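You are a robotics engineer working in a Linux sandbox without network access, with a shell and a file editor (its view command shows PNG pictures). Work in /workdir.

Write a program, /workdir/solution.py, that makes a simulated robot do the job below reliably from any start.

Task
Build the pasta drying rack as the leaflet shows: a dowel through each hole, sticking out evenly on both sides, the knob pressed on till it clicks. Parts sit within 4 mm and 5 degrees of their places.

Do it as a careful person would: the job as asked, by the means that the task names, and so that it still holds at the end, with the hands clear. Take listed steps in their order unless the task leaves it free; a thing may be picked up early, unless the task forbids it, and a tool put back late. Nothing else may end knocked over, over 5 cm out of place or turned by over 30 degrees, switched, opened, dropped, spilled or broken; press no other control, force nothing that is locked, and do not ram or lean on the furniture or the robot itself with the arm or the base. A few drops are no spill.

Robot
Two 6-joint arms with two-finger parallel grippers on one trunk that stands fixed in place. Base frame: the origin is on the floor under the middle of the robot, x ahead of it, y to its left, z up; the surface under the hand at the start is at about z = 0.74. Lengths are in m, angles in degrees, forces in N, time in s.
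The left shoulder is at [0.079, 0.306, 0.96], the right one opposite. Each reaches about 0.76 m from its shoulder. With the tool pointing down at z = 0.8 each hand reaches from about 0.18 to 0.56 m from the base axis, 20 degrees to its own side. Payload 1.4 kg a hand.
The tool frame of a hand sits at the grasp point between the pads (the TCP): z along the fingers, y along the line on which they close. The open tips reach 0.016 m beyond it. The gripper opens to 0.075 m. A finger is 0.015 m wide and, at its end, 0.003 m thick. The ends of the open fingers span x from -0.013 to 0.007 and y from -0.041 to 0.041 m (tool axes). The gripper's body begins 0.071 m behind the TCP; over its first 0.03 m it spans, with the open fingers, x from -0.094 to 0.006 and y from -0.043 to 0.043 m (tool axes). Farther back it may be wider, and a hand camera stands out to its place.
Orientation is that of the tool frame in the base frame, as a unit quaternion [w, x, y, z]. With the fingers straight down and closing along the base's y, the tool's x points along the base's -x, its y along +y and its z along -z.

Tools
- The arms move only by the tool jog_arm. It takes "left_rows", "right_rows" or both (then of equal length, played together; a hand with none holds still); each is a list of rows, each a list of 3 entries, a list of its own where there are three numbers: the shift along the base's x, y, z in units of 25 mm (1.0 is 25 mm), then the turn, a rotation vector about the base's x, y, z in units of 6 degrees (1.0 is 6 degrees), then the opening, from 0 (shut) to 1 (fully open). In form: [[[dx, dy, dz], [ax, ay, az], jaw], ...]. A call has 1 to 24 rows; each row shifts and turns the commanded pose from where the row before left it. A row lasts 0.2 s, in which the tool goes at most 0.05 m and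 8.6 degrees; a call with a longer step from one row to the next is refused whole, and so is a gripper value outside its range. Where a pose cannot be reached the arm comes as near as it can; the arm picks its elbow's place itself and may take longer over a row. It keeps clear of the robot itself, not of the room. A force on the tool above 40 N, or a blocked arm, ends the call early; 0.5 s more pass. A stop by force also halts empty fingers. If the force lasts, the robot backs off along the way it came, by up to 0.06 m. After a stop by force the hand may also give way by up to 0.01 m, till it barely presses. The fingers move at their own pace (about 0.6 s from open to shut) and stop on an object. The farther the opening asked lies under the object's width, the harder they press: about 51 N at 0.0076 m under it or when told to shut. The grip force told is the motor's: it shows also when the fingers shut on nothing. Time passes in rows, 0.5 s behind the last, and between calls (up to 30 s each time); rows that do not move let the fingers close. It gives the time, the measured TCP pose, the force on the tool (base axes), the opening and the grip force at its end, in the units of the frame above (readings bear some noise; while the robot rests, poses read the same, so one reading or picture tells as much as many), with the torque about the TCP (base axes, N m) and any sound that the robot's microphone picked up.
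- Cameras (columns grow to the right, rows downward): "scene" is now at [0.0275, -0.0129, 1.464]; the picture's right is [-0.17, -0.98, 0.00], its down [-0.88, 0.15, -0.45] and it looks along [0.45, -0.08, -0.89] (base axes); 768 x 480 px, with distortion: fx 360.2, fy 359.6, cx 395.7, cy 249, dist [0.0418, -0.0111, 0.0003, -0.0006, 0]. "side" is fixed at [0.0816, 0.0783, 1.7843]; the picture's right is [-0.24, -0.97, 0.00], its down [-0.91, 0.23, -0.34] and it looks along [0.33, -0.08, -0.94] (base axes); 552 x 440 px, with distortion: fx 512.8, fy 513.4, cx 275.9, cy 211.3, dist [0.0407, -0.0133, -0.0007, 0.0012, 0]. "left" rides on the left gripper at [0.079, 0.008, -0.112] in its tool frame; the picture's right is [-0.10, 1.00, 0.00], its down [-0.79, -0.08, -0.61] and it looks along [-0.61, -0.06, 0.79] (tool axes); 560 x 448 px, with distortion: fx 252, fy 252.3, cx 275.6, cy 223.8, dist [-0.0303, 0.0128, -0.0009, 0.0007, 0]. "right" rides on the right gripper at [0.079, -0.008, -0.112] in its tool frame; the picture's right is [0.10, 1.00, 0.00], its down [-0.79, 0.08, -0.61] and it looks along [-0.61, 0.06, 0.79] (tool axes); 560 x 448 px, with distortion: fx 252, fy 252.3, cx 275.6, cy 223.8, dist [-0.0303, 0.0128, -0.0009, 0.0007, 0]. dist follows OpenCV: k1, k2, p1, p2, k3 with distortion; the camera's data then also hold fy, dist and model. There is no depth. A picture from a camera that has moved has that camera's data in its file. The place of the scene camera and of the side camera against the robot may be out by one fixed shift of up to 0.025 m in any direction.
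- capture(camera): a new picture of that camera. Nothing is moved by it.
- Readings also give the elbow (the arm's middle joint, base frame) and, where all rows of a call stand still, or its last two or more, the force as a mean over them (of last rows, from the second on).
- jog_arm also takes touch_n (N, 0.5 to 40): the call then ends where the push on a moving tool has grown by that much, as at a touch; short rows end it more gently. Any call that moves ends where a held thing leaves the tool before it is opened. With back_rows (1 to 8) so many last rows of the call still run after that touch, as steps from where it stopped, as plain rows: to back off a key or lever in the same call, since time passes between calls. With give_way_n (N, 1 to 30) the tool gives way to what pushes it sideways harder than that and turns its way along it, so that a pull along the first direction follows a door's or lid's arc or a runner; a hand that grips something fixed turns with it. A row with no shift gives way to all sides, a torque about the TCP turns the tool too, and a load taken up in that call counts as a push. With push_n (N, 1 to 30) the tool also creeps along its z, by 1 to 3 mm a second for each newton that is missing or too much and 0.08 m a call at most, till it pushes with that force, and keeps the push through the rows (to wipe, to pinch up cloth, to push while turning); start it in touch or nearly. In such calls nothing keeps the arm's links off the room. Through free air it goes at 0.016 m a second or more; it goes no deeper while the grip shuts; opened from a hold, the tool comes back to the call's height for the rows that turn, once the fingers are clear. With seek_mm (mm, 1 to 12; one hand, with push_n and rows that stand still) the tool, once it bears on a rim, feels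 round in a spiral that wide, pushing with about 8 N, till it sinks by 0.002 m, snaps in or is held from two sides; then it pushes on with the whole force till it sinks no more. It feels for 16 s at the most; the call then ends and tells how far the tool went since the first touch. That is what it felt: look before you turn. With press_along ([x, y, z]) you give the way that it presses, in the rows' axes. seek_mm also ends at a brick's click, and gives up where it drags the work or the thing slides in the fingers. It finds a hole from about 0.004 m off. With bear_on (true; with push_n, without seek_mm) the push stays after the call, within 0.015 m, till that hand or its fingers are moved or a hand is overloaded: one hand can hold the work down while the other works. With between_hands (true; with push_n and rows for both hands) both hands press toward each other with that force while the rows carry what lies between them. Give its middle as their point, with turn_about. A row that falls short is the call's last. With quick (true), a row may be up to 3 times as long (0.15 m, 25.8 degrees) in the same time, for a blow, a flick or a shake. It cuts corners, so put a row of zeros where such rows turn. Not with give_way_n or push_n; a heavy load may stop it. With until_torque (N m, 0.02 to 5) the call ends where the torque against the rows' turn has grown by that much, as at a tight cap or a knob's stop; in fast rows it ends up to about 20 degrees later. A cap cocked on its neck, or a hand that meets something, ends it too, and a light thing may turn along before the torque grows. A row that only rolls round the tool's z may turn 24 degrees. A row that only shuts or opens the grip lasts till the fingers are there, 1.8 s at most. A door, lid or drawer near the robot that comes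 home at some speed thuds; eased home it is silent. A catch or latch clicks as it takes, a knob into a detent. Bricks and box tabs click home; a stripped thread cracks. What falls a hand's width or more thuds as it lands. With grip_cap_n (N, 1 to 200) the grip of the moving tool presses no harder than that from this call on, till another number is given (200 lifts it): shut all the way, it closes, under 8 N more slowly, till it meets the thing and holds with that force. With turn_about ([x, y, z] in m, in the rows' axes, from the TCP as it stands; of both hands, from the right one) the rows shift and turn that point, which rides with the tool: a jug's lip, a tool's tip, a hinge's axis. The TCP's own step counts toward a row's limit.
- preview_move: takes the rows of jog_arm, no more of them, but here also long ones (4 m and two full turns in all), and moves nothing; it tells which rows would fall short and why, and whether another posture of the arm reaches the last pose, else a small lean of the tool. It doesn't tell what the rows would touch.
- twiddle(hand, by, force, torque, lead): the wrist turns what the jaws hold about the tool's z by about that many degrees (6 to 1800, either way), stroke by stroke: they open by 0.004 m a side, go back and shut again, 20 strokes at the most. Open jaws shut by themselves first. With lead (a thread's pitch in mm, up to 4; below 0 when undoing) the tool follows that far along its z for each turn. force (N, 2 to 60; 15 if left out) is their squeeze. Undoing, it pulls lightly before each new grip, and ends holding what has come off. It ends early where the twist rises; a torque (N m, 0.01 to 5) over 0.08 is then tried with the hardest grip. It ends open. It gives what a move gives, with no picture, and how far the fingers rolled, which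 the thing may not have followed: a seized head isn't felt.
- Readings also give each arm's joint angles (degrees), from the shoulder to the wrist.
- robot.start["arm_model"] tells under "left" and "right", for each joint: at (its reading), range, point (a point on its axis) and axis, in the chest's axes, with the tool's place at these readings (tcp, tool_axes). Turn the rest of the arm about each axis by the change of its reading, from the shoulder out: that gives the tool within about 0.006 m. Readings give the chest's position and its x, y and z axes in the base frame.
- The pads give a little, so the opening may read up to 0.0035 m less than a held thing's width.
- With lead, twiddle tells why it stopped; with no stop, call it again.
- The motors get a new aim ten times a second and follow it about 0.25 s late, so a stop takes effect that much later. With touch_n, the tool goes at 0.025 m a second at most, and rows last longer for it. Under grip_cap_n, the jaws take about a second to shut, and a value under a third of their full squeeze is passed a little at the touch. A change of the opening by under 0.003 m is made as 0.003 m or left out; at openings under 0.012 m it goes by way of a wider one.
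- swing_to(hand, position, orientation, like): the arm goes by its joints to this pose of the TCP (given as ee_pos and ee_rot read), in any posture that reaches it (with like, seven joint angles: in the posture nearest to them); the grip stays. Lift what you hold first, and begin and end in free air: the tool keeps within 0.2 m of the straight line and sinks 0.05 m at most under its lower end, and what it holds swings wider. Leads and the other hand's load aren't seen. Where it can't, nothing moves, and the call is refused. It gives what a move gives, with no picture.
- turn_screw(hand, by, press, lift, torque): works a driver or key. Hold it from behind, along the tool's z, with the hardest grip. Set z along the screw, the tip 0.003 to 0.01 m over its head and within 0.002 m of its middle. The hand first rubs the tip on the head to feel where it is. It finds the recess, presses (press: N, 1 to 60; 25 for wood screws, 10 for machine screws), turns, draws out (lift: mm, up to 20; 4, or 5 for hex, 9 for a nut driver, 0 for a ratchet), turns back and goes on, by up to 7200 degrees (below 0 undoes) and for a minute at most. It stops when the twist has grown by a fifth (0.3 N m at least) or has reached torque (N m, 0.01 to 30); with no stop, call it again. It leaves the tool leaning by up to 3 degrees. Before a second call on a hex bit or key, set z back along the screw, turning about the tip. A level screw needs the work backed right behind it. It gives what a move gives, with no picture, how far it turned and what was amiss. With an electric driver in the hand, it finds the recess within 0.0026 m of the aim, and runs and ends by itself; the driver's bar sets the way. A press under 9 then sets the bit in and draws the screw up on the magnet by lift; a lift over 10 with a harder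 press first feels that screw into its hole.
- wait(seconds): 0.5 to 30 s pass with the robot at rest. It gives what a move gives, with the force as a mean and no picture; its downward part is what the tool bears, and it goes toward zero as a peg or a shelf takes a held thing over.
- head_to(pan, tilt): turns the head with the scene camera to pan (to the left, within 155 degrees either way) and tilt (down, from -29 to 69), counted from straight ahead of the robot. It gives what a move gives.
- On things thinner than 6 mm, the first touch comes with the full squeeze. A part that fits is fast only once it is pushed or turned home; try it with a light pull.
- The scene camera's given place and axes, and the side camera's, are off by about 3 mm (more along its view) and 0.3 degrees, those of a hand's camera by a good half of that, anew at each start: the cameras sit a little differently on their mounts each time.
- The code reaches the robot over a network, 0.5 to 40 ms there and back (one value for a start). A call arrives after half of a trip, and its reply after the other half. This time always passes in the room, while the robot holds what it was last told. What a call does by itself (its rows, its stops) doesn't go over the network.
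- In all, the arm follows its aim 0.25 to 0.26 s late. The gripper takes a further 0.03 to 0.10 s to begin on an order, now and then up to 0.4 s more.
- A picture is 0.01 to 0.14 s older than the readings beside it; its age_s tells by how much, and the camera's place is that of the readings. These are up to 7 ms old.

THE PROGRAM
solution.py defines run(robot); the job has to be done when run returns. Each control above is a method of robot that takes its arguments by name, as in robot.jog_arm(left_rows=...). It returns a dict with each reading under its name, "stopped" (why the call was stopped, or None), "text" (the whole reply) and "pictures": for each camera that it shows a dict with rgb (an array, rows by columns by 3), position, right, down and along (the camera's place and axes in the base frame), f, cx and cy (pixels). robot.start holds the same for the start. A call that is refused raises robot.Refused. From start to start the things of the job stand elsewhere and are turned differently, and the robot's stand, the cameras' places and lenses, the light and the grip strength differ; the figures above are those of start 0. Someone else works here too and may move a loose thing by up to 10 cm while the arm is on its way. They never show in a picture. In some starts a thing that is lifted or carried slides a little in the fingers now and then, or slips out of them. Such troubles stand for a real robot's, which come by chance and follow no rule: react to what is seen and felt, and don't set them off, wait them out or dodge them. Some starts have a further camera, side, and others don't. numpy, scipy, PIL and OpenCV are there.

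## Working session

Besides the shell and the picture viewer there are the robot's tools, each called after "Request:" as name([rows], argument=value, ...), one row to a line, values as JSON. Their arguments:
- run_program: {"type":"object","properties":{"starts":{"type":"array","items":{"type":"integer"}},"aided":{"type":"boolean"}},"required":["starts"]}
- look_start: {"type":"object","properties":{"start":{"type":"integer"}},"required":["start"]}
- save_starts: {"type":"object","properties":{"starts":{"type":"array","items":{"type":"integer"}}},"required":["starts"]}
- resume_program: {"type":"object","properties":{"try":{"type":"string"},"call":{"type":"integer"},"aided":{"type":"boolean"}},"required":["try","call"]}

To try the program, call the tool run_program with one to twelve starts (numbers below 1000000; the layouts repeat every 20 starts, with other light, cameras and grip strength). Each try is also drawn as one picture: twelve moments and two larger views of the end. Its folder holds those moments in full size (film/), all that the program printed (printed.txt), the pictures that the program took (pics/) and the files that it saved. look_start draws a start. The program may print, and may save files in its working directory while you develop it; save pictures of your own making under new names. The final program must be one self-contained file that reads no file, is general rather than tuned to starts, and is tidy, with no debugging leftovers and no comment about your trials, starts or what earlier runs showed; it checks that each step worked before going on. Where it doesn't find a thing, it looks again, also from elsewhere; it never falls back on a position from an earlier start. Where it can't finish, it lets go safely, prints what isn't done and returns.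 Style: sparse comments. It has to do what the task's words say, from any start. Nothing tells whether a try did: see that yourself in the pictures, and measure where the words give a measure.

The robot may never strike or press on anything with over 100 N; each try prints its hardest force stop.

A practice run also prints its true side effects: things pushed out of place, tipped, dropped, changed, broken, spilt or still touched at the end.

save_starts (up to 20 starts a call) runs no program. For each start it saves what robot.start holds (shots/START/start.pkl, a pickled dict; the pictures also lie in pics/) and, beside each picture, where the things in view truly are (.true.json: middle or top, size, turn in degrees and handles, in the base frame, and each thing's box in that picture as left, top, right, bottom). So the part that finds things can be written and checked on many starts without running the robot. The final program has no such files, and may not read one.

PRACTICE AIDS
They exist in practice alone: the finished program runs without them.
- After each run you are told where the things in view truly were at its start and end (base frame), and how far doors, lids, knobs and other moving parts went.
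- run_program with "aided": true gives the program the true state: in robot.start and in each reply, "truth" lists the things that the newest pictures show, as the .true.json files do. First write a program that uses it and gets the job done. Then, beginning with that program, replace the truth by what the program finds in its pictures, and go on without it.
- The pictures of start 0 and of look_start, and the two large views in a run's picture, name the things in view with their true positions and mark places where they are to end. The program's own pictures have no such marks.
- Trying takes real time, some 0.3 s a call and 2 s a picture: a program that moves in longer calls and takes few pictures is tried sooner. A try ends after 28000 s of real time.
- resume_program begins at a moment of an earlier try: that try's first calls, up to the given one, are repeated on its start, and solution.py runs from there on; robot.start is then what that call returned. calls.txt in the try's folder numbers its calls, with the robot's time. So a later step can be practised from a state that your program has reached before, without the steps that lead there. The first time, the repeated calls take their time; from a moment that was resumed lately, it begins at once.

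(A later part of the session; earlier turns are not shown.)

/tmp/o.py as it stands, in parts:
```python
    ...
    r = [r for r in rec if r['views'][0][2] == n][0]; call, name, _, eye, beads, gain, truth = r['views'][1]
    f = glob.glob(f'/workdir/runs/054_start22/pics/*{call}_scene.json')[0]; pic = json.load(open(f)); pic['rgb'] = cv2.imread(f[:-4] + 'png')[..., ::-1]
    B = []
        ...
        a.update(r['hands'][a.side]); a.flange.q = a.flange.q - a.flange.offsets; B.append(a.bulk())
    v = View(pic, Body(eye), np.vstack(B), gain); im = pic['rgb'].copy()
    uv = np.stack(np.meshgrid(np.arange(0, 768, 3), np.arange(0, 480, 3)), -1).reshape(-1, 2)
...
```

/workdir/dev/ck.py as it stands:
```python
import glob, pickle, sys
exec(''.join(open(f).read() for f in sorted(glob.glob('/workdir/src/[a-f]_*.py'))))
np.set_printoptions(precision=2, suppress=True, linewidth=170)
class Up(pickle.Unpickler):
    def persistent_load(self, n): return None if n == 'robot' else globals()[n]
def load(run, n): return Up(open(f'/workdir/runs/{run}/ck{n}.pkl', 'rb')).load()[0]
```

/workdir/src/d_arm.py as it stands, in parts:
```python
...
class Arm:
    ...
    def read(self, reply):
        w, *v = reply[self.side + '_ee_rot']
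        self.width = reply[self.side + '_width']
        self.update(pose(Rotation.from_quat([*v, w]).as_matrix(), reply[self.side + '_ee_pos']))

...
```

View /workdir/v/a.png

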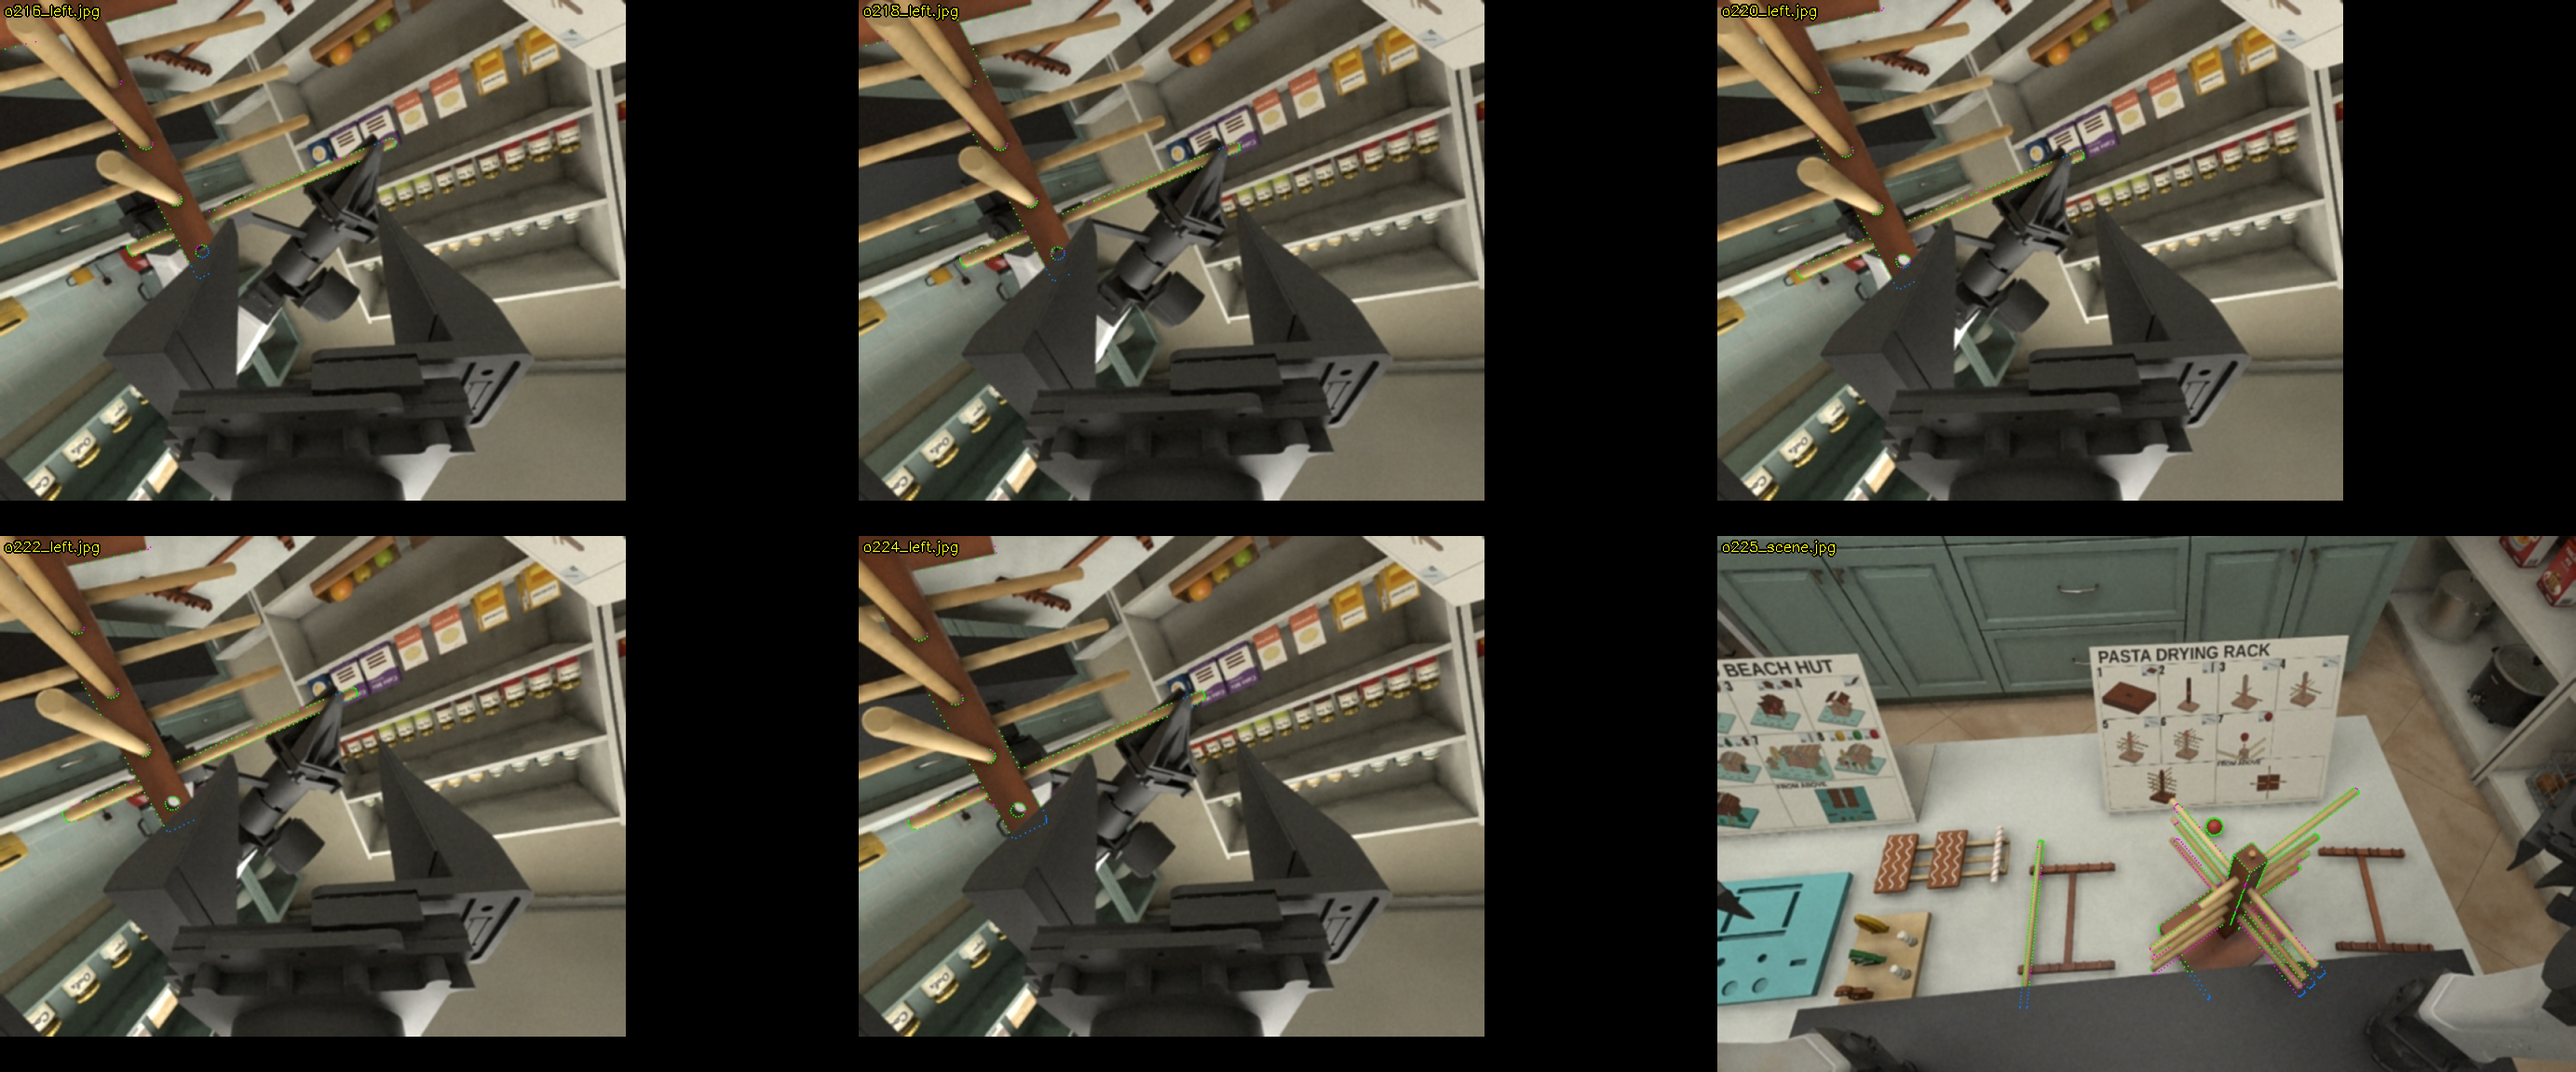

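```bash
cd /workdir; ls runs/054_start22/pics | wc -l; ls runs/054_start22/pics | tail -3; python - <<'E'
s = open('/tmp/o.py').read()
s = s.replace("glob.glob(f'/workdir/runs/054_start22/pics/*{call}_scene.json')[0]", "sorted(glob.glob('/workdir/runs/054_start22/pics/*_scene.json'))[-1]").replace("cv2.imread(f[:-4] + 'png')[..., ::-1]", "cv2.resize(cv2.imread(f'/workdir/runs/054_start22/o{n+1}_scene.jpg'), (768, 480), interpolation=cv2.INTER_AREA)[..., ::-1]").replace("np.vstack(B), gain)", "np.vstack(B), 1.0)")
open('/tmp/o.py', 'w').write(s)
E
python /tmp/o.py
```

```text
862
997_right.png
999_right.json
999_right.png
0.0
0.0
```

View /workdir/v/a.png

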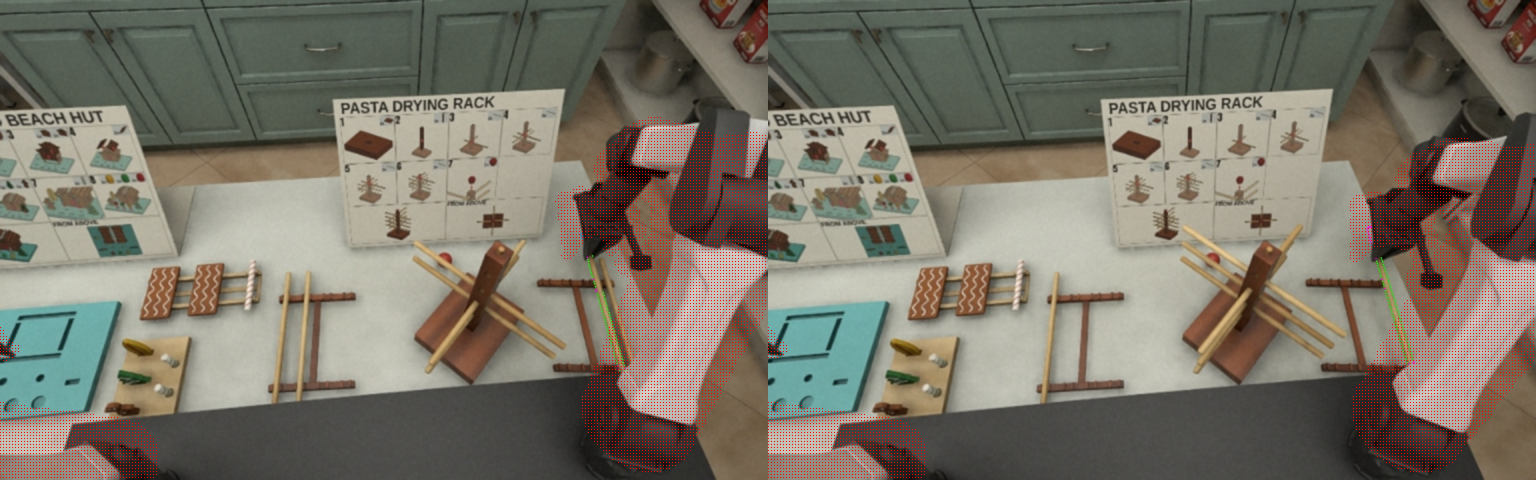

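```bash
cd /workdir && cat dev/mk.sh && wc -l src/*.py && cat dev/hook.py
```

```text
#!/bin/bash
# mk.sh            -> final;  mk.sh 'G.stop=5; ...' -> with dev hook
cd /workdir; cat src/[a-f]_*.py > solution.py
if [ $# -gt 0 ]; then cat dev/hook.py >> solution.py; for l in "$@"; do if [ -f "dev/$l.py" ]; then cat dev/$l.py >> solution.py; else echo "$l" >> solution.py; fi; done; fi
python -m py_compile solution.py
  131 src/a_kin.py
  489 src/b_vision.py
   96 src/c_find.py
  339 src/d_arm.py
  242 src/e_rig.py
  629 src/f_job.py
 1926 total


# ---- dev hook
import pickle, glob, time, traceback
np.set_printoptions(precision=2, suppress=True, linewidth=170)
class G: slide = []; fits = 0; rec = []; over = True; track = False; known = []; aided = True; trace = False; n = 0; step = 0; t = 0; truth = []; calls = 0; skip = 0; stop = 999; save = True; verbose = True
def d6(d): return np.r_[d[:3] * 1e3, deg(d[3:])].round(1)
def overlay(v, scale=1.5):
    im = cv2.resize(np.clip(v.rgb, 0, 255).astype(np.uint8), None, fx=scale, fy=scale, interpolation=cv2.INTER_CUBIC)
    for b, o in v.found.items():
        uv = v.project(apply(b.world, o.points))
        for u, h, c in zip(uv, o.hit, o.covered):
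            x, y = np.round((u + .5) * scale - .5).astype(int); im[max(y, 0):y + 2, max(x, 0):x + 2] = (0, 255, 0) if h else (0, 120, 255) if c else (255, 0, 255)
    return im
def support(views, body):
    outlines = [v.found[body] for v in views if body in getattr(v, 'found', {})]
    return sum(o.weight @ o.hit for o in outlines), sum(o.weight @ ~o.covered for o in outlines)
_measure, _fit = Outline.measure, Belief.fit
def _m(self, reach): _measure(self, reach); self.view.found[self.body] = self
def _f(self, views, *a, **k):
    for v in views: v.found = {}
    G.fits += 1
    return _fit(self, views, *a, **k)
Outline.measure, Belief.fit = _m, _f
def nm(rig, b): return HANDLING[b.shape].name[0] + (str(rig.dowels.index(b)) if b in rig.dowels else '')
def log(*a): print('%6.1f' % G.t, *a, flush=True)
STD = ('stops so far', 'time', 'left_', 'right_', 'chest', 'head pan', 'left joints allow', 'right joints allow')
def wrap_method(cls, name):
    def deco(f):
        old = getattr(cls, name)
        setattr(cls, name, lambda self, *a, **k: f(old, self, *a, **k))
    return deco
@wrap_method(Rig, 'call')
def _(old, self, name, **kw):
    r = old(self, name, **kw); G.t = r['time']; G.calls += 1; G.last = r
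    odd = [l for l in r['text'].split('\n') if l and not l.startswith(STD)]
    if odd or r['stopped']: log('   !!', [l[:150] for l in odd] or r['stopped'])
    for side in ('left', 'right'):
        if norm(r[side + '_wrist_force']) > 27 and side + '_rows' in kw: log('   force', side, r[side + '_wrist_force'], [f.name for f in traceback.extract_stack() if f.name not in ('_', 'play', 'shift', 'line')][-3:])
    if G.track and name == 'jog_arm':
        G.calls += 1; c = self.robot.capture(camera='scene'); track(self, c.get('truth', []), ' '.join(f.name for f in traceback.extract_stack() if f.name not in ('_', '<lambda>', 'logged', '<module>'))[-60:])
    return r
@wrap_method(Arm, 'reaches')
def _(old, self, aims):
    G.calls += 1; r = old(self, aims)
    if not r: log('   preview says no', self.side)
    return r
@wrap_method(Rig, 'picture')
def _(old, self, arm=None):
    cap = self.robot.capture
    class R:
        def capture(s, **k):
            r = cap(**k); G.truth = r.get('truth', []); return r
    robot, self.robot = self.robot, R()
    try: v = old(self, arm)
    finally: self.robot = robot
    track(self, G.truth, f'pic {G.n}')
    if G.trace: log('     ', G.n, true_state(G.truth))
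    G.calls += 1; v.call = G.calls; v.gain = self.gains[arm.side if arm else 'scene']; v.n = G.n; G.n += 1; v.name = arm.side if arm else 'scene'; v.truth = G.truth
    return v
def track(rig, truth, where):
    for o in truth:
        c = np.array(o['centre']) * 1e3
        if c[2] > 775 and o['name'] != 'leaflet' or not any(w in o['name'] for w in ('rack foot', 'rack post', 'dowel', 'knob', 'leaflet')) or c[1] > 550: continue
        same = [k for k in G.known if k[0] == o['name']]
        k = min(same, key=lambda k: norm(k[1] - c)) if same else None
        many = o['name'] in ('long dowel', 'short peppermint stick') or o['name'] == 'dowel rest' and (k is None or norm(k[1] - c) > 250)
        if k is None or many and norm(k[1] - c) > 3:
            G.known.append([o['name'], c, o['yaw']])
            if G.t > G.t0 + 15 and k is not None: log('   TRUTH new', o['name'], c, o['yaw'], '@', where)
        elif norm(k[1] - c) > 3 or abs((k[2] - o['yaw'] + 90) % 180 - 90) > 2.5 and 'knob' not in o['name']:
            log('   TRUTH moved', o['name'], k[1], k[2], '->', c, o['yaw'], '@', where); k[1:] = c, o['yaw']
def dump(v):
    if G.save: cv2.imwrite(f'o{v.n:03d}_{v.name}.jpg', overlay(v)[..., ::-1])
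@wrap_method(Rig, 'observe')
def _(old, self, views, bodies, *more):
    before = {b: b.world for b in bodies}; held = {b: b.T for b in bodies if b.parent in [a.hand for a in self.arms]}
    G.fits = 0; r = old(self, views, bodies, *more); fits = G.fits
    if fits > 1 and any(b in self.things for b in bodies):
        with self.belief.supposing(): self.belief.fit(views, [b for b in bodies if b in self.things], self.things, (1.5,))
    for v in views: dump(v)
    errors(self, views, [b for b in bodies if b not in r])
    who = {a.hand: a.side for a in self.arms}; who.update({self.foot: 'f', self.post: 'p', None: None})
    G.rec.append(dict(t=G.t, step=G.step, views=[(v.call, v.name, v.n, v.eye.world, v.beads.astype(np.float32), v.gain, v.truth) for v in views],
                      things={nm(self, b): (b.world, who[b.parent]) for b in self.things}, hands={a.side: a.T for a in self.arms},
                      bodies=[nm(self, b) for b in bodies if b not in r], where=[f.name for f in traceback.extract_stack() if f.name not in ('_', '<lambda>')][-2:]))
    for b, T in held.items():
        d = gap(inv(T), inv(b.T)); d = gap(b.T @ inv(T), np.eye(4))
        if norm(d[:3]) > .0035 or norm(d[3:]) > rad(2.2): log('   inhand', *[v.n for v in views], nm(self, b), d6(d))
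    big = any(norm(gap(b.world, before[b])[:3]) > 0.004 for b in bodies if b is self.foot or b.rides_on(self.foot))
    if G.verbose or r or big and G.step > 6:
        log('  see', f'x{fits}', ' '.join(f'{v.n}{v.name[0]}' for v in views), ' '.join('%s %.0f/%.0f' % (nm(self, b), *support(views, b)) for b in bodies if support(views, b)[1] > 0),
            '| moved', d6(gap(bodies[0].world, before[bodies[0]])) if bodies else '', 'ASTRAY ' + ' '.join(nm(self, b) for b in r) if r else '')
    return r
@wrap_method(Rig, 'find')
def _(old, self, view):
    old(self, view); self.belief.save()
    with self.belief.supposing(): self.belief.fit([view], self.things, self.things) if self.things else 0; dump(view)
    log('  find', view.n, 'missing', [nm(self, b) for b in self.missing])
@wrap_method(Job, 'pick')
def _(old, self, plan):
    g = np.argmin(abs(HANDLING[plan.body.shape].grasps - plan.grasp).sum((1, 2)))
    log(' pick', nm(self, plan.body), plan.arm.side, 'grasp', g, 'comfort %.0f' % plan.comfort, plan.body.place * 1e3)
    old(self, plan); log(' held width %.4f' % plan.arm.width)
@wrap_method(Job, 'put_down')
def _(old, self, arm, place):
    b = arm.load; log(' put', nm(self, b), place[:3, 3] * 1e3); old(self, arm, place); log(' put off', d6(gap(b.world, place)))
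@wrap_method(Job, 'enter')
def _(old, self, plan, host, sights):
    log(' enter', nm(self, plan.body), plan.arm.side, 'comfort %.0f' % plan.comfort, 'way', (host.world @ plan.seat)[:3, :3] @ HANDLING[plan.body.shape].way)
    r = old(self, plan, host, sights); log(' entered', d6(gap(plan.body.world, host.world @ plan.seat))); return r
@wrap_method(Job, 'steer')
def _(old, self, arm, k, w, short, dip):
    x = self.holes[k].world[:3, 0]
    if short < norm(self.offset(k)) - 1e-6: G.slide.append('%.0f(%.1f/%.1f)' % (1e3 * norm(self.offset(k)), -deg(x[2] * np.sign(x @ w)), deg(self.post.world[:3, 2] @ w)))
    return old(self, arm, k, w, short, dip)
@wrap_method(Arm, 'twist')
def _(old, self, move):
    getattr(G, 'slide', []).append('TW' if norm(move) else 'JAM'); G.twists = getattr(G, 'twists', 0) + 1
    if traceback.extract_stack()[-3].name != 'slide': log('   twist', move * 1e3)
    return old(self, move)
@wrap_method(Job, 'slide')
def _(old, self, arm, k):
    G.slide = []; f = self.foot.world
    try: old(self, arm, k)
    finally: log(' slide', *G.slide, 'foot', d6(gap(self.foot.world, f))[[0, 1, 5]])
@wrap_method(Job, 'regrip')
def _(old, self, k):
    log(' REGRIP', self.offset(k) * 1e3); return old(self, k)
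_overshoot = overshoot
def overshoot(views, body, others):
    d = _overshoot(views, body, others)
    if d: log('   slid', *[v.n for v in views], HANDLING[body.shape].name, '%.0f' % (d * 1e3))
    return d if G.over or body.parent is None and abs(d) > 0.007 else 0
def errors(rig, views, bodies):
    truth = {(o['name'], *o['centre']): o for v in views for o in v.truth}.values(); out = []
    def err(b):
        c = apply(b.world, {FOOT: .015 * Z, POST: .141 * Z}.get(b.shape, 0 * Z))
        t = [np.array(o['centre']) for o in truth if o['name'] == {FOOT: 'rack foot', POST: 'rack post', KNOB: 'red knob', DOWEL: 'long dowel'}[b.shape]]
        return min((c - p for p in t), key=norm) if t else None
    for b in bodies:
        if b not in rig.things or b.parent is None and len(bodies) > 3 or err(b) is None: continue
        e = err(b); ref = rig.foot if b is rig.post else rig.post
        if ref in bodies and ref is not b and b is not rig.foot and err(ref) is not None: e = e - err(ref); lim = .0032
        else: lim = .006
        if norm(e) > lim: out.append('%s %s' % (nm(rig, b), (e @ b.world[:3, :3] * 1e3).round(0)))
    if out: log('   ERR', *[v.n for v in views], *out)
def true_state(truth):
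    post = [o for o in truth if o['name'] == 'rack post']
    if not post: return ''
    c = np.array(post[0]['centre']); out = []
    for o in sorted((o for o in truth if o['name'] == 'long dowel' and o['centre'][2] > .8), key=lambda o: o['centre'][2]):
        d = np.array(o['centre']) - c; a = rad(o['yaw']); w = np.array([np.cos(a), np.sin(a), 0]); w *= np.sign(w[0])
        out.append('%d:%.1f' % (round((o['centre'][2] - .832) / .024), 1e3 * d @ w))
    return 'TRUE post %s ' % (c * 1e3) + ' '.join(out)
class Pk(pickle.Pickler):
    def persistent_id(self, o):
        for n in ('FOOT', 'POST', 'DOWEL', 'KNOB'):
            if o is globals()[n]: return n
        if isinstance(o, type) and globals().get(o.__name__) is o: return o.__name__
        if o is self.robot: return 'robot'
class Up(pickle.Unpickler):
    def persistent_load(self, n): return self.robot if n == 'robot' else globals()[n]
class Stop(Exception): pass
@wrap_method(Job, 'attempt')
def _(old, self, step, *a):
    G.step += 1
    if G.step <= G.skip: return
    def logged(*a):
        try: return step(*a)
        except Trouble as e: log('TROUBLE', str(e)[:70], '@', [f'{f.name}:{f.lineno}' for f in traceback.extract_tb(e.__traceback__) if f.name not in ('_', '<lambda>', 'logged')]); raise
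    log('STEP', G.step, step.__name__, *a)
    r = old(self, logged, *a)
    if G.aided and G.step > 7: G.calls += 1; log('  ', true_state(self.robot.capture(camera='scene').get('truth', [])), '| est', *['%.1f' % (-1e3 * norm(self.offset(k)) * np.sign(self.offset(k)[0])) for k in range(8) if self.holes[k]])
    with open(f'ck{G.step}.pkl', 'wb') as f: p = Pk(f); p.robot = self.robot; p.dump((self, G.n, G.calls, G.t))
    log('checkpoint', G.step, 'call', G.calls, 'cpu %.0f' % time.process_time())
    if G.step >= G.stop: raise Stop
    return r
def run(robot):
    if G.skip:
        u = Up(open(glob.glob(f'/workdir/runs/{G.run}*/ck{G.skip}.pkl')[0], 'rb')); u.robot = robot; job, G.n, G.calls, G.t = u.load()
    else: job = Job(robot)
    G.t0 = G.t
    try: job.build()
    except Trouble as trouble: job.give_up(trouble)
    except Stop: pass
    finally: pickle.dump(G.rec, open('rec.pkl', 'wb'))
# keep the tool's reply short: the log goes to a file
_logf = open('log.txt', 'w')
def log(*a): print('%6.1f' % G.t, *a, file=_logf, flush=True)
```

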